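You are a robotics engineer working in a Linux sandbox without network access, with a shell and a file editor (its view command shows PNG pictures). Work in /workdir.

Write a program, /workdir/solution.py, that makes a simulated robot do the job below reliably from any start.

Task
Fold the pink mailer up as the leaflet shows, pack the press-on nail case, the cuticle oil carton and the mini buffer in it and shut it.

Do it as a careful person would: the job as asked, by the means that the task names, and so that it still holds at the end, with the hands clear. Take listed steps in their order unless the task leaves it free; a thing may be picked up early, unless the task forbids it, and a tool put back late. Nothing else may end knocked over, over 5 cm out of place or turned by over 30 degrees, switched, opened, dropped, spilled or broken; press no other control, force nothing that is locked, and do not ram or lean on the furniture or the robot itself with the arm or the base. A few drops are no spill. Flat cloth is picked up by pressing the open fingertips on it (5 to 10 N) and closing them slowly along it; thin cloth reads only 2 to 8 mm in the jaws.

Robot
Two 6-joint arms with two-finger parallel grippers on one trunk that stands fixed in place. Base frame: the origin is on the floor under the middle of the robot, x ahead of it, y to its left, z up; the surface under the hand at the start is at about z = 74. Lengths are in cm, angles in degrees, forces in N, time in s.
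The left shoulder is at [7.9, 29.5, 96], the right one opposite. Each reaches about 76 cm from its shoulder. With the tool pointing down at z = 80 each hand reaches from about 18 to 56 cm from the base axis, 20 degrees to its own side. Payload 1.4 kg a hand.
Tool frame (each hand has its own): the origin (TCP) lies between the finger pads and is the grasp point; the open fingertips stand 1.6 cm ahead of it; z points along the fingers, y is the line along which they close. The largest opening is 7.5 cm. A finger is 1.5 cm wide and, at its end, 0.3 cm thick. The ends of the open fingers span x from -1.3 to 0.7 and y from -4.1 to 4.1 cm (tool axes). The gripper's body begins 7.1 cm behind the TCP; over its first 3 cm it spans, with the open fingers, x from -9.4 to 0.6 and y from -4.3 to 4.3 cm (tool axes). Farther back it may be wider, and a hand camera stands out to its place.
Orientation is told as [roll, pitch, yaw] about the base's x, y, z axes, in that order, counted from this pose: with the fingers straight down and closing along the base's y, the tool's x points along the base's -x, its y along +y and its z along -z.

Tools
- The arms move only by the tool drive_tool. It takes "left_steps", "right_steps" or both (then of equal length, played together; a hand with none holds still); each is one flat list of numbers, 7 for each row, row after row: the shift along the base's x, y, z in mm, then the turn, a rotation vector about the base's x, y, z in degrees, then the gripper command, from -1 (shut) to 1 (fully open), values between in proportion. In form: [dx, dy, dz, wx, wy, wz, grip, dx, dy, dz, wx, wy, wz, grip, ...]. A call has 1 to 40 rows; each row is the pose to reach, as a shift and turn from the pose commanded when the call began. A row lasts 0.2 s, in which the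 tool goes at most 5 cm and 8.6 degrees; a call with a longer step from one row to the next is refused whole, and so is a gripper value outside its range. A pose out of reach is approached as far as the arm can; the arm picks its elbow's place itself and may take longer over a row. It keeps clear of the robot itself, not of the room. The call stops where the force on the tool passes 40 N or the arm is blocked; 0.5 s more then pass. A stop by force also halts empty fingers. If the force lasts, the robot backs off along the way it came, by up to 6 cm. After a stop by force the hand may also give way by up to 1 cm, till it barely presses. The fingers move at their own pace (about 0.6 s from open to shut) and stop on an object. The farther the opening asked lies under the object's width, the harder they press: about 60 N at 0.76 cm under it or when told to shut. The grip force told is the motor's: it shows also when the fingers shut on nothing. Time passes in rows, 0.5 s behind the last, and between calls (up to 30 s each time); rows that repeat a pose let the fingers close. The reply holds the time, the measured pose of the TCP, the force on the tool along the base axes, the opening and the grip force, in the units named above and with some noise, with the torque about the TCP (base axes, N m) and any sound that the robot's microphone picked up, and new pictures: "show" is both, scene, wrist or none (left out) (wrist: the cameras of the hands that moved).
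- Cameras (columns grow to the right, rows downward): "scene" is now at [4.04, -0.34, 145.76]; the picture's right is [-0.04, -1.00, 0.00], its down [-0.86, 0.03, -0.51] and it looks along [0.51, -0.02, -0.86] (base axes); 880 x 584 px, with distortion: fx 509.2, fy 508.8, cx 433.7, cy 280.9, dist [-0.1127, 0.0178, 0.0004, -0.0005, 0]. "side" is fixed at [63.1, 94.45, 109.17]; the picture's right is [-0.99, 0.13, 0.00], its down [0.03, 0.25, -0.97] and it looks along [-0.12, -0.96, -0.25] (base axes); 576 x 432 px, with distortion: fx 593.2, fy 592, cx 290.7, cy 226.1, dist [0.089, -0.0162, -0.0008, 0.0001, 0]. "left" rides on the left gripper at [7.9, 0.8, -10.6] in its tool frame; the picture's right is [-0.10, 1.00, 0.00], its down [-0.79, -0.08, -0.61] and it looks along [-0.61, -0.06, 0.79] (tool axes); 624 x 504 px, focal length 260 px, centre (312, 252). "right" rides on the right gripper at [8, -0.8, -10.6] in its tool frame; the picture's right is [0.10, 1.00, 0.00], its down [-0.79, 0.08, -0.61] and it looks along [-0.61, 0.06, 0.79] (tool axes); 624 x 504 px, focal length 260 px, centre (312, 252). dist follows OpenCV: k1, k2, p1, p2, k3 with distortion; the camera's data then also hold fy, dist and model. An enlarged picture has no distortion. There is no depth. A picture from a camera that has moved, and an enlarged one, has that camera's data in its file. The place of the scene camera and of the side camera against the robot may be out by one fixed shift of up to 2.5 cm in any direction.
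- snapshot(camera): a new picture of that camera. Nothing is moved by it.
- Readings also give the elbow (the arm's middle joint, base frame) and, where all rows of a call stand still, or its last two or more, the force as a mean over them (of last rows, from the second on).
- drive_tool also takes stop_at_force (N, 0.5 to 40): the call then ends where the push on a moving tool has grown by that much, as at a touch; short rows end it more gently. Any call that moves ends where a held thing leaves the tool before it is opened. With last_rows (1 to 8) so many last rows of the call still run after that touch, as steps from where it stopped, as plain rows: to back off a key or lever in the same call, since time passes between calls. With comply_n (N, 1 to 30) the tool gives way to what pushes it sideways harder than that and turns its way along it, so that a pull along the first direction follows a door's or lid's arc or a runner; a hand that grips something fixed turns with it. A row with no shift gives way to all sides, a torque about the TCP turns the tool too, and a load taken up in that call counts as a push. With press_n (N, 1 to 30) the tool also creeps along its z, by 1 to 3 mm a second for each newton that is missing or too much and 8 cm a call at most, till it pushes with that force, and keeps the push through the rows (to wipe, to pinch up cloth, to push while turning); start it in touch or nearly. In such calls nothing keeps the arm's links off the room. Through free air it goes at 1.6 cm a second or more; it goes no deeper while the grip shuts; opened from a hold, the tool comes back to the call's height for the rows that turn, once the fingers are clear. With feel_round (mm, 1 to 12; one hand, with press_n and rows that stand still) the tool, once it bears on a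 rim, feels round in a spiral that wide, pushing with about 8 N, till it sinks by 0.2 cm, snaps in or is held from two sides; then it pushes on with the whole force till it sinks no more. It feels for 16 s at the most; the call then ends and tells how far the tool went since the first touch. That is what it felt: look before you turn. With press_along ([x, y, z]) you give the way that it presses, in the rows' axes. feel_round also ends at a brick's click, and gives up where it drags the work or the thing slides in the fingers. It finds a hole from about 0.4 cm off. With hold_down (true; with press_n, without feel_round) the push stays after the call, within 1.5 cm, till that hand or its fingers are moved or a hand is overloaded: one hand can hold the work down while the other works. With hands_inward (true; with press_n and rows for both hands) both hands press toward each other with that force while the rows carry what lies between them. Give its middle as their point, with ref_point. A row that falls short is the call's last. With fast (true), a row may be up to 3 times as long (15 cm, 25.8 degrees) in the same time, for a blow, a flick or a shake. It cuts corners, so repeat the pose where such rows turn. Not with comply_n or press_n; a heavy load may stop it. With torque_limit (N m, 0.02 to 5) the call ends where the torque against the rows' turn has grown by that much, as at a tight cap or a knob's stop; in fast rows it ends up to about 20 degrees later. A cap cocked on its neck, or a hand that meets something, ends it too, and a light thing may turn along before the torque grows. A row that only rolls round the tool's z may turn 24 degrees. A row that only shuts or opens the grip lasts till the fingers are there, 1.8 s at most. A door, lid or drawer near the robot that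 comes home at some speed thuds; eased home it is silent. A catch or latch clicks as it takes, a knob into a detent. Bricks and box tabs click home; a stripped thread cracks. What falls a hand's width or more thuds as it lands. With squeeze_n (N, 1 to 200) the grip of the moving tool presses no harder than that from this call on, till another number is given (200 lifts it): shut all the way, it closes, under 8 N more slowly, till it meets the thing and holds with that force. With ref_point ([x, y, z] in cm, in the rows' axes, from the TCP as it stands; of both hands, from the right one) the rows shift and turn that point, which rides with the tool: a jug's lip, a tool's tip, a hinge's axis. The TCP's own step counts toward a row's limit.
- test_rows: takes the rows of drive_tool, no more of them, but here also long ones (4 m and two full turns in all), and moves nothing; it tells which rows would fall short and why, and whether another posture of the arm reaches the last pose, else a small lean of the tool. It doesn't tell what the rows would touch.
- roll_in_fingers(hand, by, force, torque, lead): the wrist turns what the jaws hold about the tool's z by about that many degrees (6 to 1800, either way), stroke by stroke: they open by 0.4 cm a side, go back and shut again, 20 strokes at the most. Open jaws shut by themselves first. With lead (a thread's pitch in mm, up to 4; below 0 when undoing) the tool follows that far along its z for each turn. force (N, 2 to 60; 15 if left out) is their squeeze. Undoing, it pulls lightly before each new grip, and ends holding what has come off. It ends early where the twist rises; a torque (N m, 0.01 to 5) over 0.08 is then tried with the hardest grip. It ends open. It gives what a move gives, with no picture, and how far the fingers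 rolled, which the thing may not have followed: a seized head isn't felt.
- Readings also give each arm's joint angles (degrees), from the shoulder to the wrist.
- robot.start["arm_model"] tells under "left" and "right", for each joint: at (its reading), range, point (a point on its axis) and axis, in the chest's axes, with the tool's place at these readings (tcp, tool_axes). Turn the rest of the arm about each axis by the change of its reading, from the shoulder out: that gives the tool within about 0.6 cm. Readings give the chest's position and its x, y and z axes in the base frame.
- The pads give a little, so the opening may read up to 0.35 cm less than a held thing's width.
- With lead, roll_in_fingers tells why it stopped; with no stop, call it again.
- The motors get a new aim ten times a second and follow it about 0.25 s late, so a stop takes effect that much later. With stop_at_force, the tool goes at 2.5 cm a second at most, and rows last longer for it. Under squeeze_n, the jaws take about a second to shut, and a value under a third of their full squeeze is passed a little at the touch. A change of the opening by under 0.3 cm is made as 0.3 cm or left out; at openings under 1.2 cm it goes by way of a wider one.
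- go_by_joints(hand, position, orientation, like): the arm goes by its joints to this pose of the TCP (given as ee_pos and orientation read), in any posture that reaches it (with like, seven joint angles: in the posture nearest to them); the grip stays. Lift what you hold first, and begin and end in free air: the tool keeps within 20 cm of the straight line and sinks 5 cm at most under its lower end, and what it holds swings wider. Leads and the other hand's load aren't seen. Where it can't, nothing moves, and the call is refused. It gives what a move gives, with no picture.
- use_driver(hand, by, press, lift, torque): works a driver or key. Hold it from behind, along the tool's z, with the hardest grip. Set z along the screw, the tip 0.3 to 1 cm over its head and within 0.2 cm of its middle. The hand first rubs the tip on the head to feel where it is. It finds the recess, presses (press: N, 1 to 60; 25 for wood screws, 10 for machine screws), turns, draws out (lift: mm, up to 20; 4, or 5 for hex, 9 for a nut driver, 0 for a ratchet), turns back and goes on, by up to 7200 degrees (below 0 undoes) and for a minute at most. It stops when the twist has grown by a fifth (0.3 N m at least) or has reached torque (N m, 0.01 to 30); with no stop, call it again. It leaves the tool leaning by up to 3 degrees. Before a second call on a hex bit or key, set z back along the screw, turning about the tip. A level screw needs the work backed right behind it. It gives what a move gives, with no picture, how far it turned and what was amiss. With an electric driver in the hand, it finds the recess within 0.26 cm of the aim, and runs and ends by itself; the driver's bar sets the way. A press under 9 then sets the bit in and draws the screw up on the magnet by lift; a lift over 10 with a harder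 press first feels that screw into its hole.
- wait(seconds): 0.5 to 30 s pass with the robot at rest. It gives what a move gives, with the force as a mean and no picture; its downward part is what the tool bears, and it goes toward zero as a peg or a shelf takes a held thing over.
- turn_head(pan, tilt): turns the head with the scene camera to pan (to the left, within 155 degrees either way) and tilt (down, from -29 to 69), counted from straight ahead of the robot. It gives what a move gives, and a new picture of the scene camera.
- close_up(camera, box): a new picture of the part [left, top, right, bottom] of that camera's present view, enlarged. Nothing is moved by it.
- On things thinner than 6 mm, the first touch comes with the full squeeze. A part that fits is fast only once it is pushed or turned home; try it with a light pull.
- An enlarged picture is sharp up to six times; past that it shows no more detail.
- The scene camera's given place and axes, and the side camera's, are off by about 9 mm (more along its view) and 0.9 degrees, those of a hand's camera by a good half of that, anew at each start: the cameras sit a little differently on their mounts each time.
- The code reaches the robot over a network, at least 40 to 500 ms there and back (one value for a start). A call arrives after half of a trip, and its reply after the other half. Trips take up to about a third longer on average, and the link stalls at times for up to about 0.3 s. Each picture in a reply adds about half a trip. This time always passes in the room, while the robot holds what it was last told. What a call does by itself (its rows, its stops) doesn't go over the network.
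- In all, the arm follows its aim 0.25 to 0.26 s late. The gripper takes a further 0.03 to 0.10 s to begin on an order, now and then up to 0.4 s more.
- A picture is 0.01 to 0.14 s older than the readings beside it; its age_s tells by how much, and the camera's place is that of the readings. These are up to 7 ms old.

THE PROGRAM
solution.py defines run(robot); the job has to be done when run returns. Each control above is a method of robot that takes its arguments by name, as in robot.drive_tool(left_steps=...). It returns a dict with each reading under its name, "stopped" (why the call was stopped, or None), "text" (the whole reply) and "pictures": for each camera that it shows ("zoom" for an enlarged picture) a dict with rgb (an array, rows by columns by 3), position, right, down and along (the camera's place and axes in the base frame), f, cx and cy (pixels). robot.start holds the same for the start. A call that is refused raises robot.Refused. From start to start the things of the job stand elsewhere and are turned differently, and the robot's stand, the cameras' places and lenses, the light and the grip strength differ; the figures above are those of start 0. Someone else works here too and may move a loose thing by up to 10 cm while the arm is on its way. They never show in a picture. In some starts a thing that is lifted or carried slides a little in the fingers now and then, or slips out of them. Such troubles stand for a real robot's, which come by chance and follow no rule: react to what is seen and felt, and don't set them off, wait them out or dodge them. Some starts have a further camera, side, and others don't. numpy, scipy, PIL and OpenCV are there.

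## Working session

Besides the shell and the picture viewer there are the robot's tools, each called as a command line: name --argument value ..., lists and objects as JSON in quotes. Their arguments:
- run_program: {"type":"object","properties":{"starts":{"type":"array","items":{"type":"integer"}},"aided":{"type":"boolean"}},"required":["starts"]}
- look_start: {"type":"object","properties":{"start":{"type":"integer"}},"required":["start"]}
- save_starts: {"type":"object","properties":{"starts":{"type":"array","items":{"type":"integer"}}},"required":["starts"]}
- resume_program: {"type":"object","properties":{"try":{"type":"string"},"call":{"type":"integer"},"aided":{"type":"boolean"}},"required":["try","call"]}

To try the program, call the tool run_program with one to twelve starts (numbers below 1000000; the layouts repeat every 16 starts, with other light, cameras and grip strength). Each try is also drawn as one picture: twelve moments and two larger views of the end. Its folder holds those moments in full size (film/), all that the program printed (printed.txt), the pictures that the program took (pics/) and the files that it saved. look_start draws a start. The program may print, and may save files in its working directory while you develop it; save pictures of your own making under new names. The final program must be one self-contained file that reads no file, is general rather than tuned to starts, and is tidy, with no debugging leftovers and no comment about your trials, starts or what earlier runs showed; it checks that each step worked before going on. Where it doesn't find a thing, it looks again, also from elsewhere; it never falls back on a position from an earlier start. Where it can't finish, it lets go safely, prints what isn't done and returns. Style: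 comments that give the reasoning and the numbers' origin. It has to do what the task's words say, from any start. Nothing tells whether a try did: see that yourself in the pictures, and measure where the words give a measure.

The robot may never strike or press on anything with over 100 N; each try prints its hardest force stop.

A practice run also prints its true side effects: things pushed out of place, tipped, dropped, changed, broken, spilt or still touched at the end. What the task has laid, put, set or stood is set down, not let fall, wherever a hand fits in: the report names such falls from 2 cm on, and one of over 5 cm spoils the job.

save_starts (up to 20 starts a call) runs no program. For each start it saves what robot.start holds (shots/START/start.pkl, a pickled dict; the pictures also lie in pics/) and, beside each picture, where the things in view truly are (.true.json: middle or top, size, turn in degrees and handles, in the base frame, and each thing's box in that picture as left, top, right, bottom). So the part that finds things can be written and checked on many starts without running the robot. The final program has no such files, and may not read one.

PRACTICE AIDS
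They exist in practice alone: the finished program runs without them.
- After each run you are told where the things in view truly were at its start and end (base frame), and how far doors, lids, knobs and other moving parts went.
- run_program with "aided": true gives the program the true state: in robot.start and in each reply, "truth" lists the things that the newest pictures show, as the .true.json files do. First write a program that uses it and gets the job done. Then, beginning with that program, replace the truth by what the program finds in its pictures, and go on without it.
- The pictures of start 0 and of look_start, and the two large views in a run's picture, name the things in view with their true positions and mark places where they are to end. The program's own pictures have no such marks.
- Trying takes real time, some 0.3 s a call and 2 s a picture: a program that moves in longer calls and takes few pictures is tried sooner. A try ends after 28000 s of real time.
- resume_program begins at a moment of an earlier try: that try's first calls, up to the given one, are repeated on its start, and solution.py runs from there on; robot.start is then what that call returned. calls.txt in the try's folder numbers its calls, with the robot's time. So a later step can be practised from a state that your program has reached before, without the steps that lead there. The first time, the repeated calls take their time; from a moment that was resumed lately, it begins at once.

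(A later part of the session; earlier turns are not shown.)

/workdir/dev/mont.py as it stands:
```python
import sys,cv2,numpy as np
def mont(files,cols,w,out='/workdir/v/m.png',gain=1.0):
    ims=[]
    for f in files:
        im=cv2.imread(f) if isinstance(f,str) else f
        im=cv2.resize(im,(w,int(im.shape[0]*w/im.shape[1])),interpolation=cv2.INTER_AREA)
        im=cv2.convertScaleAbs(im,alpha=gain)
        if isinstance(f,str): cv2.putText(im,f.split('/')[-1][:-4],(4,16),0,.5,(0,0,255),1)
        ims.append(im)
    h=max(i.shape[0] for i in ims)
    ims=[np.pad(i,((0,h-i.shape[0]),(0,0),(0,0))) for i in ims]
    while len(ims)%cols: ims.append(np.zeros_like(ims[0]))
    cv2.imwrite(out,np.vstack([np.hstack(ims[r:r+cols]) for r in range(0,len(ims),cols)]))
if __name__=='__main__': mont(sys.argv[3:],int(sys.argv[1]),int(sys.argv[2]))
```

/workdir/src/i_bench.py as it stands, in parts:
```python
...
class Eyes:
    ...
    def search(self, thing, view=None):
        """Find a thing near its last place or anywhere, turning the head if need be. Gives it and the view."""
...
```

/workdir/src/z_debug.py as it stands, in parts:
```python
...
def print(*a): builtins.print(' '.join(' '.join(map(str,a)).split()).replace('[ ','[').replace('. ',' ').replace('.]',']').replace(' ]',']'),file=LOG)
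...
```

```bash
cd /workdir/src; ./lg 124_start5 384 545
```

```text
384 measure l 0.4 bearL~94/93 {back=49 bearL=93}
== 384 roll the side walls in 2234s
389 look r 0.6 front~91/89 
393 grip front 0.24
399 stock {x=39.7 yaw=-79}
399 PLAN roll_over 1.5 l| r
401 look r 0.2 bearR~89/88 
403 grip bearR 0.2
407 measure l 0.3 fearL~93/92 bearL~97/93 {back=91 bearR=92}
411-424 follow outerL 84/90 topL 38/57 innerL 38/12 [-2.3 1.3 5.5] {fearR=95 bearR=95 outerL=90 topL=57 innerL=12}
427 measure l 0.3 outerL~83/90 topL~44/58 innerL~43/12 {fearR=92}
427-433 follow outerL 90/90 topL 75/99 innerL 75/58 [0.1 -0.2 3.7] {topL=99 innerL=58}
446 stock front~90/89 back~90/83 outerL~90/90 {back=83 bearR=88 fearL=90 bearL=90 topL=80 innerL=99}
== 446 roll the side walls in 2502s
446 PLAN press_top 2.5 l [-9.5 0] z[0 0 -1] x[-0.5 0.9 0]
448 look l 0.8 back~90/83 
>> 454 heard: click, click
458 stock front~90/89 back~90/87 outerL~90/90 {back=87}
== 458 roll the side walls in 2536s
460 look r 0.2 front~90/89 
464 grip front 0.2
470 stock fearR~83/91 {x=40.4 y=-6.2 yaw=-101}
470 PLAN roll_over 1.0 r| l
472 look l 0.3 outerL~90/90 
476 grip outerL 0.87
480 measure r 0.8 fearR~85/91 bearR~89/88 
486-497 follow outerR 84/90 topR 38/42 innerR 38/11 [2.1 0.4 6.3] {outerR=90 topR=42 innerR=11}
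499 measure r 1.0 outerR~86/90 topR~35/42 innerR~35/11 
499-504 follow outerR 90/90 topR 75/99 innerR 75/36 [-1.1 0.7 4.9] {topR=99 innerR=36}
519 stock front~90/91 back~90/87 outerR~90/90 {topR=70 innerR=109}
== 519 roll the side walls in 2774s
519 PLAN press_top 2.4 r [9.5 0] z[-0 0.3 -1] x[-0 -1 -0.3]
521 look r 0.4 
531 stock front~90/91 back~90/87 outerR~90/90 
== 531 roll the side walls in 2805s
531 PLAN press_top 2.4 r [9.5 0] z[-0 0.3 -1] x[-0 -1 -0.3]
533 look r 0.3 
543 stock front~90/91 back~90/87 outerR~90/90 
== 543 pack the press-on nail case 2834s
545 stock 
2-mont.py cols width files -> /workdir/v/m.png ; rect.load(png) loads a picture with camera data
3:## Leaflet: 1 flat, 2 front+back walls up, 3 ears in, 4 outer side walls up, 5 inner walls rolled in (tabs in slots), 6 wings+tuck flap folded, 7 lid shut (flap+wings INSIDE)
4:## Mailer frame: u=right (yaw dir), v=back; table z=74, card ~0.3 thick, hinges at mid thickness
5:base |u|<9.82,|v|<5.9; walls to |v|=12.2; ears hinge |u|=9.5, to 14.75; outer wall 9.82..16.12, top ..16.82, inner ..22.7(+tabs 22.98); lid v 12.2..23.6 |u|<8.73; wings to 13.9; tuck flap to 29.15
6-layouts: base centre x 26..48,y -4..-27, yaw -64..-161; tray on left (items x 35..77)
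7-## Gripper (tool frame x,z): finger plate (0.6,1.6),(-0.6,1.6),(-5.8,-3.7),(-9.5,-5.2),(-9.5,-6),(0.6,-6); thickness .3 at tip,.75 at z=-1.2,2.4 at z=-5.5
8-body z -6..-8.7, x -9.8..0.6,y+-4.3; cylinder r2.9 at x=-4.4 to z=-19.5; camera cube at x 8.5,z -12.4 on rod
9-- a row out of reach ends the call (stopped=None, text says 'out of reach'), commanded pose is then reset
10-## Robot body guard: plate x<15.3(+0.8 margin), z 79.5..85.4; checked with the jaw opening AT CALL START (close jaws first). kin.py has ik(), hand_spheres()
11-- joint friction: dead band ~0.3 cm vertical, ~0.8 cm tangential; F reading ~ stiffness*(cmd-meas)
12:## Lifting a flat panel (one hand, open jaws: inner tip presses card, outer tip on table at edge, level by torque, close, rotate inward): lifts, but edge slips easily. Finger-table friction ~1. Never descend fast (40N stop backs off). true tool tilt error ~3deg.
13-- resume: ./mk.sh -r RUN CALL files... embeds Rig state (runs/RUN/state.pkl) 
14-- WORKS: press 20N, level in 0.75deg steps until torque flips, close by position to 6.1, then grip=-1 with squeeze_n=8 while rotating about the inner tip (panel follows tool 1:1)
15-- spring-back: inner wall 39.7 -> 14.7, front wall 29.7 -> 8 (elastic range ~22-25 deg), no creep in 30 s. resume with mk.sh -r works (try="017_start12")
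16-- survey pictures (arms parked, head pan -25/15): runs/019_start0..7, runs/020_start8..15 pics/002_scene.png, 003_scene.png
17-## PLAN (physics first with truth on start 12, then generalise, then perception)
18-- raise(panel): edge-lift to 45deg, open, tool back upright, close under squeeze while RISING (edge sticks on outer finger) -> pinched; overbend 25deg
--
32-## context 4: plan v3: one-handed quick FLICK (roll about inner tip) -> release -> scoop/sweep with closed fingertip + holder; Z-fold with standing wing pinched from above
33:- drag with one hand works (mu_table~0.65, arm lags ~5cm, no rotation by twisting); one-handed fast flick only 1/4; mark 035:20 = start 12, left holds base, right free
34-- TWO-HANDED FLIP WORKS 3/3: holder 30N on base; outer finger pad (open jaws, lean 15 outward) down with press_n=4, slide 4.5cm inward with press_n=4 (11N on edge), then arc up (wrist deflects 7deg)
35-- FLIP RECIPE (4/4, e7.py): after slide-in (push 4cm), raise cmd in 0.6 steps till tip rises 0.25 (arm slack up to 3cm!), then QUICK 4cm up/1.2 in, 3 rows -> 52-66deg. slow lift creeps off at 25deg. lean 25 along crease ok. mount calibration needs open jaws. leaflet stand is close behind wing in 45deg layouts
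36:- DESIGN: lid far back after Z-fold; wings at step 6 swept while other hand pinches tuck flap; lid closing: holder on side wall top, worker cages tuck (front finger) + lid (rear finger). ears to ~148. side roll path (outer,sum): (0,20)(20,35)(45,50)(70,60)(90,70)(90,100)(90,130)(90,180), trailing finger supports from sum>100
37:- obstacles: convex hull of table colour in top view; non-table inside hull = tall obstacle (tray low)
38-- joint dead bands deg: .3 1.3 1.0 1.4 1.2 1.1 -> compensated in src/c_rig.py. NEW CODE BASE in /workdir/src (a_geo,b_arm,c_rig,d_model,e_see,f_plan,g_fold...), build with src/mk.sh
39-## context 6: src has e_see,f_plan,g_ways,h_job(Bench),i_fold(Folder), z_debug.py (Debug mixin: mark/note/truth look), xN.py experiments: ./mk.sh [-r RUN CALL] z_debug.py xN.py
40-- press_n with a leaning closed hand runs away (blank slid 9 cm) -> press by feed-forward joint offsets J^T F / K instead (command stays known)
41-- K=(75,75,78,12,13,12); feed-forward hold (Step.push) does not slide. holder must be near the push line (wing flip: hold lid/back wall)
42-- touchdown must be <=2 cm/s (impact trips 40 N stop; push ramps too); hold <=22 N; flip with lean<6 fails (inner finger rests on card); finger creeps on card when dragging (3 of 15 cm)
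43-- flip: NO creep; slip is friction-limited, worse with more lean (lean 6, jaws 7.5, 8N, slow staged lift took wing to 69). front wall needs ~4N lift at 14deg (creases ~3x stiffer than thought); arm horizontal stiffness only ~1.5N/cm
--
--
74-- run 100: PRESSING the shut lid 14..28 N (4 cm from ridge) LATCHES it (no sound). unload push BEFORE lifting or box is dragged. shallow cage (d 2.6) expels V when tuck rest 84 -> now d1=4.4 (untested)
75:## FINAL DESIGN (ctx 9): head fixed (-3,60). table of goals (text, done, work) scanned from top w/ attempt counters; per-op pose search near stage home (A wings yaw~-100, B z+front -130, C ears/sides/pack -90, D lid -160); move by drag (flat) / wing pinch / front pinch
76-- far items: pinch tray rim, bring it nearer, put it back. spots in box: case (-2.8,1.9) lean 10 fwd, carton (-2,-2.9), buffer CROSSWISE (5.4,1.3); squeeze 6 N; carry low
77-- lid stage: tuck roll -> hem (grip raises lid) -> shut -> press 25 N. roll_over must start from half-folded state; re-anchor joints after travel if error>0.5
78-- runs/102_start{0-8,11,12,14}: arms parked, head (-3,60) scene pic + tray close-up + left hand over tray (dataset). A 12-start run reply costs ~19k tokens; starts run in parallel. s and s+16 have identical positions.
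79-## Rewrite (real program) started 09:00 Jan 3; old sources in /workdir/src_old
80:files: a_geo b_arm c_rig d_model e_see f_find(Map, match, find, Thing, Table) g_plan h_ways(+best_stand, plan_slide) i_bench(Eyes, Bench) j_fold k_pack l_job
81-- dry.py [layouts]: offline feasibility of all stages with obstacles
82-- run 111 (8 starts): 2 and 10 fold completely (111_start2 mark 449 = pack). back-ear swing raises wall instead (contact at ear top); outer wall jams when back held at 90; ears can go to 172
```

```bash
cd /workdir/runs; grep -H 'follow.*top[LR] ' 11[1-9]_*/log.txt 12*/log.txt | sed -E 's#/log.txt: *[0-9]+-[0-9]+ follow##; s/\[.*//; s/[0-9]+\///g' | awk '{k=$1; $1=""; a[k]=a[k] " |" $0} END{for(k in a) print k, a[k]}' | sed 's/outer//g; s/top[LR] //g; s/inner[LR] //g' | sort | cut -c1-220
```

```text
111_start10  | L 90 35 13 | L 88 86 59 | R 90 46 12 | R 90 99 34
111_start2  | L 90 48 12 | L 90 89 50 | R 90 38 9 | R 90 99 45 | 81 98
111_start9  | L 4 27 4 | L 4 27 4 | L 8 37 4 | L 8 37 4 | L 8 37 4 | L 8 37 4
119_start13  | L 89 22 5 | L 90 89 71 | R 90 42 11 | R 89 98 53
124_start0  | L 90 52 13 | L 89 51 102
124_start1  | L 90 40 12 | L 89 98 63
124_start2  | L 91 34 10 | L 89 52 99 | L 91 8 100 | L 89 9 100
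124_start3  | L 92 24 6 | L 92 73 20 | L 78 70 17 | L 89 62 100 | L 92 23 83 | L 41 24 68
124_start5  | L 90 57 12 | L 90 99 58 | R 90 42 11 | R 90 99 36
124_start6  | L 90 39 12 | L 89 62 93 | L 75 39 75 | L 84 36 72 | L 88 16 95
```

```bash
cd /workdir/src; cat > t.py <<'E'
import re,glob
for f in sorted(glob.glob('/workdir/runs/11[1-9]_*/log.txt')+glob.glob('/workdir/runs/12*/log.txt')):
    T={}; k=0
    for l in open(f):
        m=re.search(r'\{(.*)\}',l)
        if m:
            for a in m[1].split():
                if '=' in a: n,v=a.split('='); T[n]=v
        m=re.search(r'follow.*top([LR]) ',l)
        if m and 'start9' not in f:
            s=m[1]; k+=1
            if k<=4: print(f.split('/')[3],s,*[f'{n}={T.get(n)}' for n in ('outer'+s,'top'+s,'inner'+s,'front','back','fear'+s,'bear'+s)])
E
python3 t.py
```

```text
111_start10 L outerL=90 topL=35 innerL=13 front=83 back=88 fearL=90 bearL=90
111_start10 L outerL=88 topL=86 innerL=59 front=83 back=88 fearL=90 bearL=90
111_start10 R outerR=90 topR=46 innerR=12 front=91 back=88 fearR=99 bearR=88
111_start10 R outerR=90 topR=99 innerR=34 front=91 back=88 fearR=96 bearR=88
111_start2 L outerL=90 topL=48 innerL=12 front=85 back=84 fearL=90 bearL=90
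111_start2 L outerL=90 topL=89 innerL=50 front=85 back=84 fearL=90 bearL=90
111_start2 R outerR=90 topR=38 innerR=9 front=88 back=87 fearR=95 bearR=90
111_start2 R outerR=90 topR=99 innerR=45 front=88 back=87 fearR=93 bearR=90
119_start13 L outerL=89 topL=22 innerL=5 front=85 back=76 fearL=89 bearL=90
119_start13 L outerL=89 topL=89 innerL=71 front=85 back=88 fearL=89 bearL=90
119_start13 R outerR=90 topR=42 innerR=11 front=90 back=88 fearR=92 bearR=90
119_start13 R outerR=90 topR=98 innerR=53 front=90 back=88 fearR=92 bearR=90
124_start0 L outerL=90 topL=52 innerL=13 front=77 back=90 fearL=95 bearL=94
124_start0 L outerL=90 topL=52 innerL=102 front=77 back=90 fearL=89 bearL=94
124_start1 L outerL=90 topL=40 innerL=12 front=87 back=90 fearL=90 bearL=92
124_start1 L outerL=90 topL=98 innerL=63 front=87 back=90 fearL=90 bearL=90
124_start2 L outerL=91 topL=34 innerL=10 front=77 back=85 fearL=93 bearL=99
124_start2 L outerL=89 topL=52 innerL=99 front=77 back=85 fearL=89 bearL=92
124_start2 L outerL=91 topL=8 innerL=100 front=91 back=89 fearL=153 bearL=111
124_start2 L outerL=89 topL=9 innerL=100 front=82 back=88 fearL=121 bearL=94
124_start3 L outerL=92 topL=24 innerL=6 front=79 back=76 fearL=98 bearL=97
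124_start3 L outerL=92 topL=73 innerL=20 front=79 back=86 fearL=104 bearL=129
124_start3 L outerL=78 topL=70 innerL=17 front=79 back=77 fearL=90 bearL=89
124_start3 L outerL=89 topL=62 innerL=100 front=79 back=87 fearL=90 bearL=89
124_start5 L outerL=90 topL=57 innerL=12 front=91 back=91 fearL=92 bearL=93
124_start5 L outerL=90 topL=99 innerL=58 front=91 back=91 fearL=92 bearL=93
124_start5 R outerR=90 topR=42 innerR=11 front=91 back=87 fearR=92 bearR=88
124_start5 R outerR=90 topR=99 innerR=36 front=91 back=87 fearR=92 bearR=88
124_start6 L outerL=90 topL=39 innerL=12 front=80 back=87 fearL=95 bearL=94
124_start6 L outerL=90 topL=62 innerL=93 front=80 back=87 fearL=89 bearL=91
124_start6 L outerL=76 topL=41 innerL=73 front=92 back=87 fearL=141 bearL=91
124_start6 L outerL=84 topL=36 innerL=73 front=80 back=87 fearL=94 bearL=164
```

```bash
cd /workdir/src; cat > t.py <<'E'
import re,glob
for f in sorted(glob.glob('/workdir/runs/119_*/log.txt')+glob.glob('/workdir/runs/124*/log.txt')):
    T={}; out=[]
    for l in open(f):
        if 'roll_over' in l: break
        if l.startswith('==') and 'ear' in l and 'E' not in out: out.append('E')
        m=re.search(r'\{(.*)\}',l)
        if m:
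            d=dict(a.split('=') for a in m[1].split() if '=' in a); T.update(d)
            if 'front' in d: out.append(('f' if 'follow' in l else 's' if 'stock' in l else '')+d['front']+(f"({T.get('fearR')},{T.get('fearL')})" if 'E' not in out and int(d['front'])>60 else ''))
    if out: print(f.split('/')[3],*out)
E
python3 t.py; ./lg 124_start2 183 230; W=170 ./tt 124_start2 190 226
```

```text
119_start0 f144(-20,-20) 76(-6,-6) E s80 87 80
119_start1 f154(-50,-55) 85(-24,-27) E s89 93 88
119_start12 f142(-15,-15) 73(-3,-3) E s77 71 60 f63 65 s60 s67 s76
119_start13 f20 7 s48 f154(-55,-49) 85(-27,-24) E s89 f92 89 86 s89 92 89
119_start3 f61(None,None) 46 f160(-75,-75) 81(-36,-36) E s88 91 s89
119_start5 f59 44 f151(-36,-44) 82(-17,-21) E s88 90 88
119_start6 f151(-41,-41) 80(-22,-22) E s88 92 88
119_start7 f15 0 f70(None,None) 37
119_start8 f14 1 f122(None,None) 61(None,None) f150(-34,-39) 76(-16,-17) E s84 90 87 91 87 s84 90 87 90 f87
119_start9 f154(-53,-48) 79(-24,-22) E s87 91 87
124_start0 f104(None,None) 53 f138(-6,-6) s77(-1,-1) E 85 77 86 77 86
124_start1 f90(None,None) 45 f152(-43,-48) 82(-20,-22) E s87 92 87 92 87 92
124_start10 f26 10 f12 8
124_start2 f103(None,None) 55 f136(-2,-2) 61(-2,-2) f130(-2,-2) 76(-2,-2) E 84 77 86 77 86
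124_start3 f102(None,None) 52 f140(-10,-10) s78(-1,-1) E 84 78 88 79 88
124_start4 f24 9 f88(None,None) 44 f147(-28,-28) 80(-11,-11) E s83 90 83 92 s84
124_start5 f101(None,None) 51 f160(-74,-74) 81(-36,-36) E s87 91
124_start6 f106(None,None) 51 f141(-13,-13) 69(-1,-1) E s76 82 80 89 80 88 80
124_start7 f101(None,None) 50 f142(-15,-15) 63(-2,-2) f147(-27,-27) 72(-10,-10) E s79 86 92 s85
124_start8 f102(None,None) 50
124_start9 f108(None,None) 49 s54 f160(-75,-75) 81(-38,-38) E s90 93 91
183 measure l 0.9 front~52/55 fearR~0/0 fearL~-15/0 {front=55}
== 183 raise the front wall 657s
183 PLAN sweep_over 1.6 l| r
187 look r 0.8 fearL~-13/0 
192 look l 1.4 front~55/55 fearL~-13/0 
196-205 follow front 132/136 [-3.4 -17.2 17.7] {front=136 fearR=-2 fearL=-2 yaw=-145}
210 measure l 0.6 front~65/61 fearR~0/-1 fearL~0/-1 {front=61}
== 210 raise the front wall 767s
210 PLAN sweep_over 1.7 l| r
212 look l 0.4 front~67/61 
216-223 follow front 132/130 [0.5 -21.5 12.1] {front=130}
228 measure l 0.1 front~84/76 fearR~0/-1 fearL~-15/-1 {front=76}
== 228 turn the ears in 836s
190 r [6.4 1.8 -0.1] lag[-1.4 0.7 0.7] p[0 0 -19] F[1 -1 25] o0.0
190 r [6.4 1.8 -0.1] lag[-1.4 0.7 0.7] p[0 0 -19] F[1 -1 25] o0.0
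191 l [-3.4 -9.6 8.2] lag[-0 0 0.3] F[-1 0 2] o3.47
193 l [-3.5 -9.9 5.6] lag[0 0.6 0.5] F[-2 0 1] o3.47
194 l [-3.7 -9.3 4.6] lag[0.2 0.1 0] F[-1 1 4] o3.47
195 r [6.3 1.7 -0.1] lag[-1.3 0.8 0.7] p[-0 -1 -17] F[2 1 23] o0.0
196 l [-3.6 -7.3 4.6] lag[0.2 0.1 0.1] F[1 -6 2] o3.47
197 l [-3.7 -6 4.7] lag[0.2 0.1 0.1] p[0 1 0] F[1 -8 1] o3.47
198 l [-4 -5 4.8] lag[-0 0.3 0] p[0 3 0] F[2 -11 1] o3.5
199 l [-4 -4.4 4.7] lag[-0 0.7 0] p[1 5 -2] F[1 -16 3] o3.5
200 l [-4.2 -3.3 4.8] lag[0.2 0.2 -0.1] p[1 8 -4] F[1 -15 5] o3.5
201 l [-4.2 -2.2 4.3] lag[0.1 0.3 0.2] p[1 8 -5] F[2 -16 5] o3.54
202 l [-4.1 -2 4.1] lag[0.1 1 0.1] p[1 7 -7] F[0 -16 10] o3.57
203 l [-4.1 -1.9 4.1] lag[0.1 1 -0] p[3 10 -11] F[-1 -19 14] o3.64
204 l [-4.1 -1.8 4] lag[0.1 1 -0] p[4 13 -14] F[-3 -17 18] o3.67
206 l [-3.1 -8.1 3.8] lag[-0.3 0.8 0.9] F[-0 6 -4] o3.47
207 l [-3.3 -7.6 10] lag[-0.1 -0.4 -0.3] F[-1 5 -1] o3.47
208 r [6.1 2 -0] lag[-1.1 0.5 0.6] p[0 0 -17] F[2 0 23] o0.0
211 l [-3.4 -8.6 8.9] lag[-0 0.2 0.1] F[4 -7 1] o3.47
213 l [-3.2 -8.6 6.3] lag[-0.2 0.4 0.2] F[0 2 2] o3.47
214 l [-3.4 -8.2 5] lag[-0 -0 -0] F[0 -0 2] o3.47
215 r [6.4 1.6 -0] lag[-1.1 0.5 0.6] p[-0 -1 -17] F[1 1 21] o0.0
216 l [-3.7 -6.5 5.1] lag[0.2 0.2 0] F[2 -7 3] o3.47
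217 l [-4 -4.8 5.2] lag[0 -0.1 -0.3] p[-0 1 0] F[3 -9 1] o3.47
218 l [-4 -3.8 4.9] lag[0 0.4 -0.2] p[-0 3 -1] F[3 -12 4] o3.5
219 l [-4.1 -3 4.6] lag[0.1 0.5 -0] p[0 5 -3] F[2 -15 6] o3.5
220 l [-4 -2.8 4.5] lag[0 1.1 -0.1] p[1 6 -5] F[3 -16 8] o3.54
221 l [-4 -2.7 4.5] lag[0 1.1 -0.1] p[1 10 -8] F[1 -20 11] o3.57
222 l [-4 -2.6 4.4] lag[0 1.1 -0] p[2 13 -10] F[0 -21 12] o3.6
224 l [-3.1 -7 4.3] lag[-0.3 0.7 0.8] F[-2 6 -2] o3.47
225 l [-3.4 -6.8 9.9] lag[-0 -0.2 0.1] F[-0 4 -2] o3.47
226 r [6.4 1.7 -0] lag[-1.1 0.5 0.6] p[0 0 -17] F[3 -1 22] o0.0
```

```bash
cd /workdir/src; for s in 0 1 2 3 5 6 7 9; do echo "-- $s"; awk '/== .*front wall/{f=1} /== .*ears/{f=0} f&&/PLAN sweep|follow/' ../runs/124_start$s/log.txt | tail -n 2 | cut -c1-150; n=$(awk '/== .*front wall/{f=1} /== .*ears/{f=0} f&&/follow/' ../runs/124_start$s/log.txt | tail -n 1 | sed -E 's/ *([0-9]+)-([0-9]+).*/\2/'); W=120 ./tt 124_start$s $((n-5)) $((n-1)) | tail -n 4; done; python3 /workdir/dev/mont.py 3 500 $(ls ../runs/124_start2/pics/* | grep -E '/(205|223|212)_')
```

```text
-- 0
240 PLAN sweep_over 1.6 l [-4 -12.2] z[0.3 0.2 -0.9] x[0.9 0.3 0.4] | r [5 2.5] z[-0.3 0.3 -0.9] x[-0.5 -0.9 -0.1]
252-261 follow front 132/138 [-0.7 -15.1 10.7] {front=138 fearR=-6 fearL=-6}
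257 l [-4.5 -2.6 3.9] lag[-0.1 0.7 0.4] p[1 6 -4] F[0 -13 4] o3.52
258 l [-4.5 -2.3 3.6] lag[-0.1 1 0.5] p[1 7 -5] F[0 -14 5] o3.58
259 l [-4.3 -2.2 3.4] lag[-0.2 1.2 0.5] p[1 7 -7] F[-1 -13 7] o3.58
260 l [-4.3 -2 3.3] lag[-0.3 1.1 0.6] p[2 10 -11] F[-1 -15 11] o3.61
-- 1
335 PLAN sweep_over 1.3 l [4 -12.2] z[-0.3 0.2 -0.9] x[-1 -0.1 0.3] | r [-5 2.5] z[-0 -0.2 -1] x[0.9 0.5 -0.1]
347-358 follow front 156/152 [2.5 -17 21.2] {front=152 fearR=-43 fearL=-48}
354 l [3.4 -1.2 4.1] lag[0.6 0.7 -0.5] p[0 8 -12] F[-1 -12 14] o3.47
355 l [3.5 -1 3.8] lag[0.5 0.7 -0.5] p[-1 10 -15] F[1 -15 17] o3.51
356 l [3.4 -0.9 3.7] lag[0.5 0.8 -0.7] p[-0 10 -15] F[0 -16 17] o3.51
357 l [3.5 -0.7 3.4] lag[0.5 0.8 -0.6] p[-2 13 -19] F[2 -17 21] o3.51
-- 2
210 PLAN sweep_over 1.7 l [-4 -12.2] z[0.3 0.2 -0.9] x[1 -0.1 0.3] | r [5 2.5] z[-0.4 -0.4 -0.8] x[0.4 0.8 -0.5]
216-223 follow front 132/130 [0.5 -21.5 12.1] {front=130}
219 l [-4.1 -3 4.6] lag[0.1 0.5 -0] p[0 5 -3] F[2 -15 6] o3.5
220 l [-4 -2.8 4.5] lag[0 1.1 -0.1] p[1 6 -5] F[3 -16 8] o3.54
221 l [-4 -2.7 4.5] lag[0 1.1 -0.1] p[1 10 -8] F[1 -20 11] o3.57
222 l [-4 -2.6 4.4] lag[0 1.1 -0] p[2 13 -10] F[0 -21 12] o3.6
-- 3
230 PLAN sweep_over 1.6 l [-4 -12.2] z[0.3 0.2 -0.9] x[0.9 0.3 0.4] | r [5 2.5] z[-0.4 -0.4 -0.8] x[0.4 0.8 -0.5]
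244-253 follow front 132/140 [-2.8 -17.3 14.9] {front=140 fearR=-10 fearL=-10}
249 l [-4.5 -2.3 3.8] lag[-0 1 0.3] p[1 5 -3] F[-0 -15 6] o3.61
250 l [-4.5 -2 3.6] lag[-0 0.9 0.4] p[1 6 -5] F[0 -14 8] o3.65
251 l [-4.5 -1.8 3.4] lag[-0 0.9 0.3] p[2 9 -9] F[-2 -14 11] o3.69
252 l [-4.5 -1.6 3.2] lag[-0 0.9 0.3] p[3 12 -12] F[-3 -17 15] o3.69
-- 5
211 PLAN sweep_over 1.5 r [4 -12.2] z[-0.5 0.1 -0.8] x[0.8 -0.3 -0.5] | l [-5 2.5] z[0.4 0.4 -0.8] x[0.1 -0.9 -0.4]
222-233 follow front 156/160 [-0.8 -11.4 22.5] {front=160 fearR=-74 fearL=-74}
229 r [4.1 -1.2 3.1] lag[0.4 0.8 -0.2] p[3 4 -8] F[-4 -11 12] o3.6
230 r [4.1 -1 2.8] lag[0.3 0.9 -0.4] p[3 5 -11] F[-2 -11 17] o3.62
231 r [4.1 -0.8 2.6] lag[0.3 1 -0.4] p[2 8 -16] F[-2 -11 22] o3.62
232 r [4.1 -0.5 2.1] lag[0.3 0.7 0] p[1 10 -22] F[-1 -11 22] o3.64
-- 6
215 PLAN sweep_over 1.6 l [-4 -12.2] z[0.3 0.2 -0.9] x[1 -0.1 0.3] | r [5 2.5] z[-0.5 0 -0.8] x[0.7 -0.5 -0.5]
229-238 follow front 132/141 [-0 -16.3 11.8] {front=141 fearR=-13 fearL=-13}
234 l [-3.6 -2.4 4.3] lag[-0.4 0.3 0.2] p[-1 7 -5] F[2 -14 3] o3.54
235 l [-3.6 -2 3.9] lag[-0.4 0.9 0.4] p[-1 6 -6] F[2 -14 7] o3.54
236 l [-3.6 -1.9 3.7] lag[-0.4 1 0.3] p[-0 7 -8] F[2 -13 9] o3.54
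237 l [-3.6 -1.7 3.5] lag[-0.4 1 0.4] p[0 10 -11] F[-0 -16 12] o3.55
-- 7
314 PLAN sweep_over 2.0 l [-4 -12.2] z[0.3 0.2 -0.9] x[1 -0.1 0.3] | r [5 2.5] z[-0.1 0.1 -1] x[0.5 -0.9 -0.2]
320-328 follow front 132/147 [-3.4 -16.8 18.7] {front=147 fearR=-27 fearL=-27}
324 l [-4 -1.7 4.3] lag[-0 0.9 -0.4] p[0 4 -5] F[-1 -16 10] o3.49
325 l [-3.9 -1.5 4.2] lag[-0 0.9 -0.4] p[1 7 -9] F[-1 -19 13] o3.51
326 l [-3.8 -1.5 4] lag[-0.2 0.9 -0.4] p[3 11 -13] F[-3 -17 15] o3.51
327 l [-3.7 -1.4 3.9] lag[-0.2 0.8 -0.3] p[4 14 -16] F[-3 -17 19] o3.53
-- 9
200 PLAN sweep_over 1.6 l [-4 -12.2] z[0 0.3 -1] x[0.9 -0.3 -0.1] | r [5 2.5] z[-0.5 0 -0.8] x[0.7 -0.5 -0.5]
211-222 follow front 156/160 [-3.1 -6.3 18.3] {front=160 fearR=-75 fearL=-75}
218 l [-3.5 -1.1 3.3] lag[0.1 0.9 -0.3] p[1 9 -12] F[0 -19 14] o3.52
219 l [-3.4 -0.9 3] lag[0 1 -0.3] p[1 11 -14] F[1 -18 18] o3.52
220 l [-3.4 -0.6 2.4] lag[0 0.6 0.3] p[2 14 -17] F[0 -19 19] o3.56
221 l [-3.4 -0.6 2.4] lag[0 0.6 0.3] p[2 15 -18] F[-3 -6 18] o3.56Traceback (most recent call last):
  File "/workdir/dev/mont.py", line 14, in <module>
    if __name__=='__main__': mont(sys.argv[3:],int(sys.argv[1]),int(sys.argv[2]))
                             ~~~~^^^^^^^^^^^^^^^^^^^^^^^^^^^^^^^^^^^^^^^^^^^^^^^^
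  File "/workdir/dev/mont.py", line 10, in mont
    h=max(i.shape[0] for i in ims)
ValueError: max() iterable argument is empty
```

```bash
cd /workdir/src; cat sub.py; grep -h 'held thing' ../runs/124_start[03]/log.txt | head -3; ./lg 124_start7 387 445; W=130 ./tt 124_start7 408 424; cat k_pack.py
```

```text
def sub(f,a,b):
    s=open(f).read(); assert s.count(a)==1,(f,a,s.count(a)); open(f,'w').write(s.replace(a,b))
def cut(f,a,z,b):
    s=open(f).read(); i=s.index(a); k=s.index(z,i+1) if z else len(s); open(f,'w').write(s[:i]+b+s[k:])
>> 262 stopped in row 4 (left hand): the held thing left the tool; the commanded pose is now the measured one
Trying to raise the front wall: the left hand stopped: stopped in row 4 (left hand): the held thing left the tool; the commanded pose is now the measured one.
>> 457 stopped in row 2 (left hand): the held thing left the tool; the commanded pose is now the measured one
387 measure r 0.5 bearR~88/89 {bearR=89}
== 387 turn the ears in 1715s
393 look r 0.2 front~84/85 
397 grip front 0.2
403 stock {x=33.8 y=-18.5 yaw=-82}
403 PLAN swing_in 0.6 l| r
405 look r 0.3 front~85/85 
409 grip front 0.22
412 look l 0.8 front~95/92 fearL~-9/-10 {front=92}
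413-421 follow fearL 91/84 [-13.3 -3.8 5.3] {fearL=84}
425 measure l 0.5 fearL~89/84 
== 425 turn the ears in 2136s
Trying to turn the ears in: the hands have no room.
441 stock back~47/47 fearL~88/48 bearL~0/-1 {front=85 fearL=48}
== 441 turn the ears in 2295s
Trying to turn the ears in: the hands have no room.
443 stock back~47/47 fearL~88/48 bearL~0/-1 
== 443 turn the ears in 2346s
Trying to turn the ears in: the hands have no room.
445 stock back~47/47 fearL~87/48 bearL~-9/-1 
== 445 turn the ears in 2394s
Trying to turn the ears in: the hands have no room.
408 r [6.5 -5.8 2.9] lag[0.1 0.1 0.1] F[1 3 -2] o4.5
409 r [6.5 -6.1 2.9] lag[0 0.4 0.1] F[1 2 0] o0.22
410 r [6.5 -6.2 2.8] lag[-0 0.4 0.1] p[0 0 -10] F[0 -5 10] o0.22
411 l [-15.7 -11 8.2] lag[0.2 0.3 0.3] F[-1 -1 3] o0.0
413 l [-13.3 -10.5 3.1] lag[0.4 0.1 0.3] F[-4 -1 3] o0.0
414 l [-13.2 -8.7 3.2] lag[0.1 0.1 0.1] F[-4 -4 2] o0.0
415 l [-13.6 -6.5 3.2] lag[-0 -0.3 -0] p[-0 1 0] F[-5 -5 2] o0.0
416 l [-13.3 -4.9 3.1] lag[-0.1 0.2 -0.2] p[0 1 0] F[-4 -5 2] o0.0
417 l [-12.4 -3.4 3.1] lag[-0.3 0.1 -0.2] p[1 1 0] F[-5 -5 2] o0.0
418 l [-11.2 -2.3 2.9] lag[-0.1 0.2 -0.2] p[1 1 -0] F[-5 -6 3] o0.0
419 l [-10.5 -2.1 2.3] lag[0.8 0.4 0.3] p[2 0 -1] F[-10 -4 4] o0.0
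420 l [-10.1 -2.2 2] lag[1.3 0.5 0.6] p[5 0 -2] F[-13 -4 5] o0.0
422 l [-13.6 -4.4 2.5] lag[0.3 0.1 0.4] F[4 5 -4] o0.0
423 l [-16 -4.3 8.3] lag[-0.2 -0 -0.1] F[4 3 -2] o0.0
# ---------------------------------------------------------------- packing

GOODS = (CASE, CARTON, BUFFER)
# Place and turn in the mailer, or their mirror image. They leave room for the fingers, the tuck flap and the wings.
PLACES = {CASE: (-2.6, 1.8, 0), CARTON: (-1.5, -2.9, 0), BUFFER: (5.7, 0.7, 90)}
SOFT_GRIP = 6
SNUG = 1.0  # just over the floor the carton is moved up to the case, for the tuck flap comes down 1.1 cm inside the front wall


class Packer(Folder):
    """Moving the goods from the tray into the mailer."""

    def __init__(self, robot):
        super().__init__(robot)
        self.tray_home, self.packed = None, {}

    def find_goods(self):
        """Survey the table, and find each of the goods that are still to be packed closely."""
        self.survey()
        view, tray = self.head_view(gaze=self.gaze), self.space.things[TRAY]
        self.space.things = {TRAY: tray}
        for name in GOODS:
            with suppress(Failed):
                if name not in self.packed:
                    thing, view = self.search(Thing(name, tray.centre + TRAY_FLOOR * UP, 0), view if self.gaze == GAZES[0] else None)
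                    around = thing.centre + 10 * vec(list(product((-1, 1), (-1, 1), (0,))))
                    self.space.things[name] = find(self.head_view(around), self.wood, thing, 2)[0]

    def spot(self, name, view, thing, radius, turn=12):
        """A thing where a hand's view shows it, or None. Glare may leave no more of the carton than its end."""
        seen, score = find(view, self.woods[name], thing, radius, turn)
        return seen if score > (0.1 if thing.name == CARTON else 0.2) else None

    def look_at(self, name, thing, radius):
        """Put a hand's pose right by where its camera shows a thing."""
        hand, view = self.hands[name], self.hand_view(name)
        seen = self.spot(name, view, thing, radius)
        if seen:
            turn = rot(UP, np.clip(thing.yaw - seen.yaw, -8, 8))
            hand.shift, hand.turn = hand.shift + thing.centre - view.pivot - turn @ (seen.centre - view.pivot), turn @ hand.turn
        return bool(seen)

    def in_hand(self, name, thing, p, R):
        """Where a held thing would be if the hand were back at a pose. So a grip off its middle shows, and so does a slide."""
        hand, view = self.hands[name], self.hand_view(name)
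        view.turn, view.shift = R @ hand.pose[1].T, p - hand.pose[0]
        if np.abs(hand.opening - thing.size[1:]).min() > 0.7:
            raise Failed(f'the {thing.name} has left the jaws')
        return self.spot(name, view, thing, 2.5, 1) or thing

    def look_in(self, name):
        """Find one of the goods in the mailer, whose walls hide it from the head. It is packed if the lid's flaps pass it."""
        hand = self.prepare([look_in()], []).hand
        view = self.look(hand)
        thing = self.spot(hand, view, Thing(name, self.mailer.at(0, 0, CARD), 0), 9, 90)
        if not thing:
            raise Failed(f'the {name} is not to be seen')
        u, v, _ = self.mailer.local(thing.corners()).T
        self.space.things.pop(name, None)
        if self.mailer.gap('base', thing.centre) < 0.5 and ((np.abs(u).max() < 8.6 and v.min() > -4.2) or not self.can_pick(thing)):
            self.packed[name] = self.mailer.local(thing.centre)
        return thing

    def drag_tray(self, goal):
        """Fingertips pull the tray by its floor, as nearly from ahead of its middle as they can, so that it keeps its turn."""
        tray = self.space.things[TRAY]
        spots, heading = vec(list(product((-5, -2.5, 0, 2.5, 5), np.arange(-8, 8.1, 4 / 3)))), (unit(goal - tray.centre) @ tray.R)[:2]
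        spots = spots[np.argsort(np.abs(spots @ (-heading[1], heading[0])) - 0.3 * spots @ heading)[:22]]
        plan = self.prepare([press_on(spots, 10, [tray.moved(p, tray.yaw) for p in np.linspace(tray.centre, goal, 3)], tray)], [])
        if not self.look_at(plan.hand, tray, 3):
            raise Failed('the tray is not where it was')
        steps = plan.steps(self.mailer)
        self.touch_down(plan.hand, *steps[1:3])
        self.rig.move(plan.hand, steps[3:], stride=1.2)
        self.held = plan
        self.find_goods()

    def can_pick(self, thing):
        plan = choose(self.space, self.mailer, [pick_and_put(thing)], [])
        return plan and plan.room > 0.8

    def fetch_tray(self, name, radius):
        """Draw the tray no farther than brings one of the goods within a radius of a shoulder."""
        things, table = self.space.things, self.space.table
        tray, thing = things[TRAY], things[name]
        self.tray_home = tray.centre if self.tray_home is None else self.tray_home

        def cost(shift):
            X = np.concatenate([tray.underside() + k * shift for k in (0.5, 1)])
            room = min(table.map.read(table.free, X).min(), table.map.read(table.inside, X).min() + 1,
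                       *[self.mailer.gap(panel, X + UP).min() - 5 for panel in PANELS])
            reach = min(norm((thing.centre + shift - foot)[:2]) for foot in FOOT.values())
            return norm(shift) + 4 * max(reach - radius, 0) + 20 * max(1 - room, 0)
        shift = min(vec(list(product(range(-30, 11, 2), range(-20, 21, 2), (0,)))), key=cost)
        if norm(shift) < 2 or tray.gap(thing.centre) > 0:
            raise Failed(f'no hand gets at the {name}')
        self.drag_tray(tray.centre + shift)

    def goals_for(self, name):
        u, v, yaw = PLACES[name]
        sides = [np.sign(self.packed[CASE][0] * PLACES[CASE][0])] if CASE in self.packed else (1, -1)
        return [(side * u, v, yaw + half) for side in sides for half in (0, 180)]

    def lower(self, name, step, offsets, push):
        """Come down to a pose by way of offsets from it. Friction sends the hand sideways as it sets off, so it is put right at each."""
        hand = self.hands[name]
        self.rig.move(name, [Step(step.p + offsets[0], step.R)], stride=0.8)
        for offset in offsets[1:]:
            lack = np.clip(step.p + offset - hand.pose[0], (-1.4, -1.4, -4), 1.4)
            self.rig.go(name, hand.aim[0] + lack, push=-push * UP * (offset is offsets[-1]), stride=0.4)

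    def pick(self, plan, thing):
        """Gives the pose in which the jaws closed."""
        rig, hand, steps = self.rig, self.hands[plan.hand], plan.steps(self.mailer)
        seen = self.look_at(hand.name, thing, 3)
        rig.move(hand.name, steps[1:2], stride=1.5)
        if not self.look_at(hand.name, thing, 2 if seen else 3):
            raise Failed(f'the {thing.name} is not where it was')
        self.lower(hand.name, steps[2], [2.3 * UP, 1.8 * UP, ZERO], 3)
        if self.feel(hand.name, thing.centre[2], 1.0) < -1.3:
            raise Failed(f'a finger came down on the {thing.name}')
        rig.go(hand.name, hand.aim[0] + (steps[3].p[2] + 0.1 - hand.aim[0][2]) * UP)
        rig.go(hand.name, jaws=0, squeeze_n=SOFT_GRIP, rest=4)
        if np.abs(hand.opening - thing.size[1:]).min() > 0.7:
            raise Failed(f'the jaws missed the {thing.name}')
        p, R = hand.pose
        self.space.things.pop(thing.name, None)
        self.space.loads[hand.name] = (thing.underside() - p) @ R
        rig.go(hand.name, p + 2.8 * UP, stride=0.8)
        return p, R

    def put(self, plan, thing, p, R):
        hand, steps = self.hands[plan.hand], plan.steps(self.mailer)
        # It stays low until it is beside the mailer, so that it would not fall far.
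        beside = self.mailer.at(19 * np.sign(self.mailer.local(p)[0]), -1, steps[5].p[2] - TABLE)
        if self.space.room(hand.name, beside[None], steps[4].R[None], hand.opening, self.mailer)[0] > 1 and norm(p - self.mailer.centre) > 22:
            self.travel(hand.name, beside, steps[4].R)
        self.travel(hand.name, steps[4].p, steps[4].R)
        self.look(hand.name)
        off = (self.in_hand(hand.name, thing, p, R).centre - p) @ R - (thing.centre - steps[3].p) @ steps[3].R
        step = Step(steps[6].p - steps[6].R @ (off * (1, 0, 1)), steps[6].R)
        self.rig.go(hand.name, step.p + 7.2 * UP, step.R)
        self.set_down(hand.name, step, SNUG * self.mailer.v * (thing.name == CARTON))

    def set_down(self, name, step, aside=ZERO):
        """Lower what a hand holds until it bears on what is under it, and only then let go."""
        rig, hand = self.rig, self.hands[name]
        self.lower(name, step, [3.2 * UP, 2.2 * UP] + [0.8 * UP, 0.7 * UP + aside] * bool(aside.any()) + [aside], 2.5)
        if hand.pose[0][2] > step.p[2] + 2.3:
            raise Failed('what the hand holds has caught on something')
        rig.go(name, jaws=hand.opening + 1.0, push=-1.5 * UP, rest=2)
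        self.space.loads = {}
        rig.go(name, hand.aim[0] + 8 * UP, stride=1)

    def pack(self, name):
        self.find_goods()
        thing = self.space.things.get(name)
        if not thing or self.mailer.gap('base', thing.centre) < 0.5:
            thing = self.look_in(name)
        if name in self.packed:
            return
        way = pick_and_put(thing, self.goals_for(name))
        if self.mailer.gap('base', thing.centre) > 0.5:
            if not self.can_pick(thing):
                return self.fetch_tray(name, 49)
            if best_stand(self.space, self.mailer, FOR_PACKING, [({}, [way], [])])[0] < -2:
                return self.fetch_tray(name, 44)
            self.stand(FOR_PACKING, [({}, [way], [])])
        plan = self.prepare([way], [])
        p, R = self.pick(plan, thing)
        try:
            self.put(plan, thing, p, R)
        except Failed:
            if self.space.loads and self.hands[plan.hand].opening > 1:
                self.travel(plan.hand, p + 3.2 * UP, R)
                self.set_down(plan.hand, Step(p, R))
            raise
        self.look_in(name)
```

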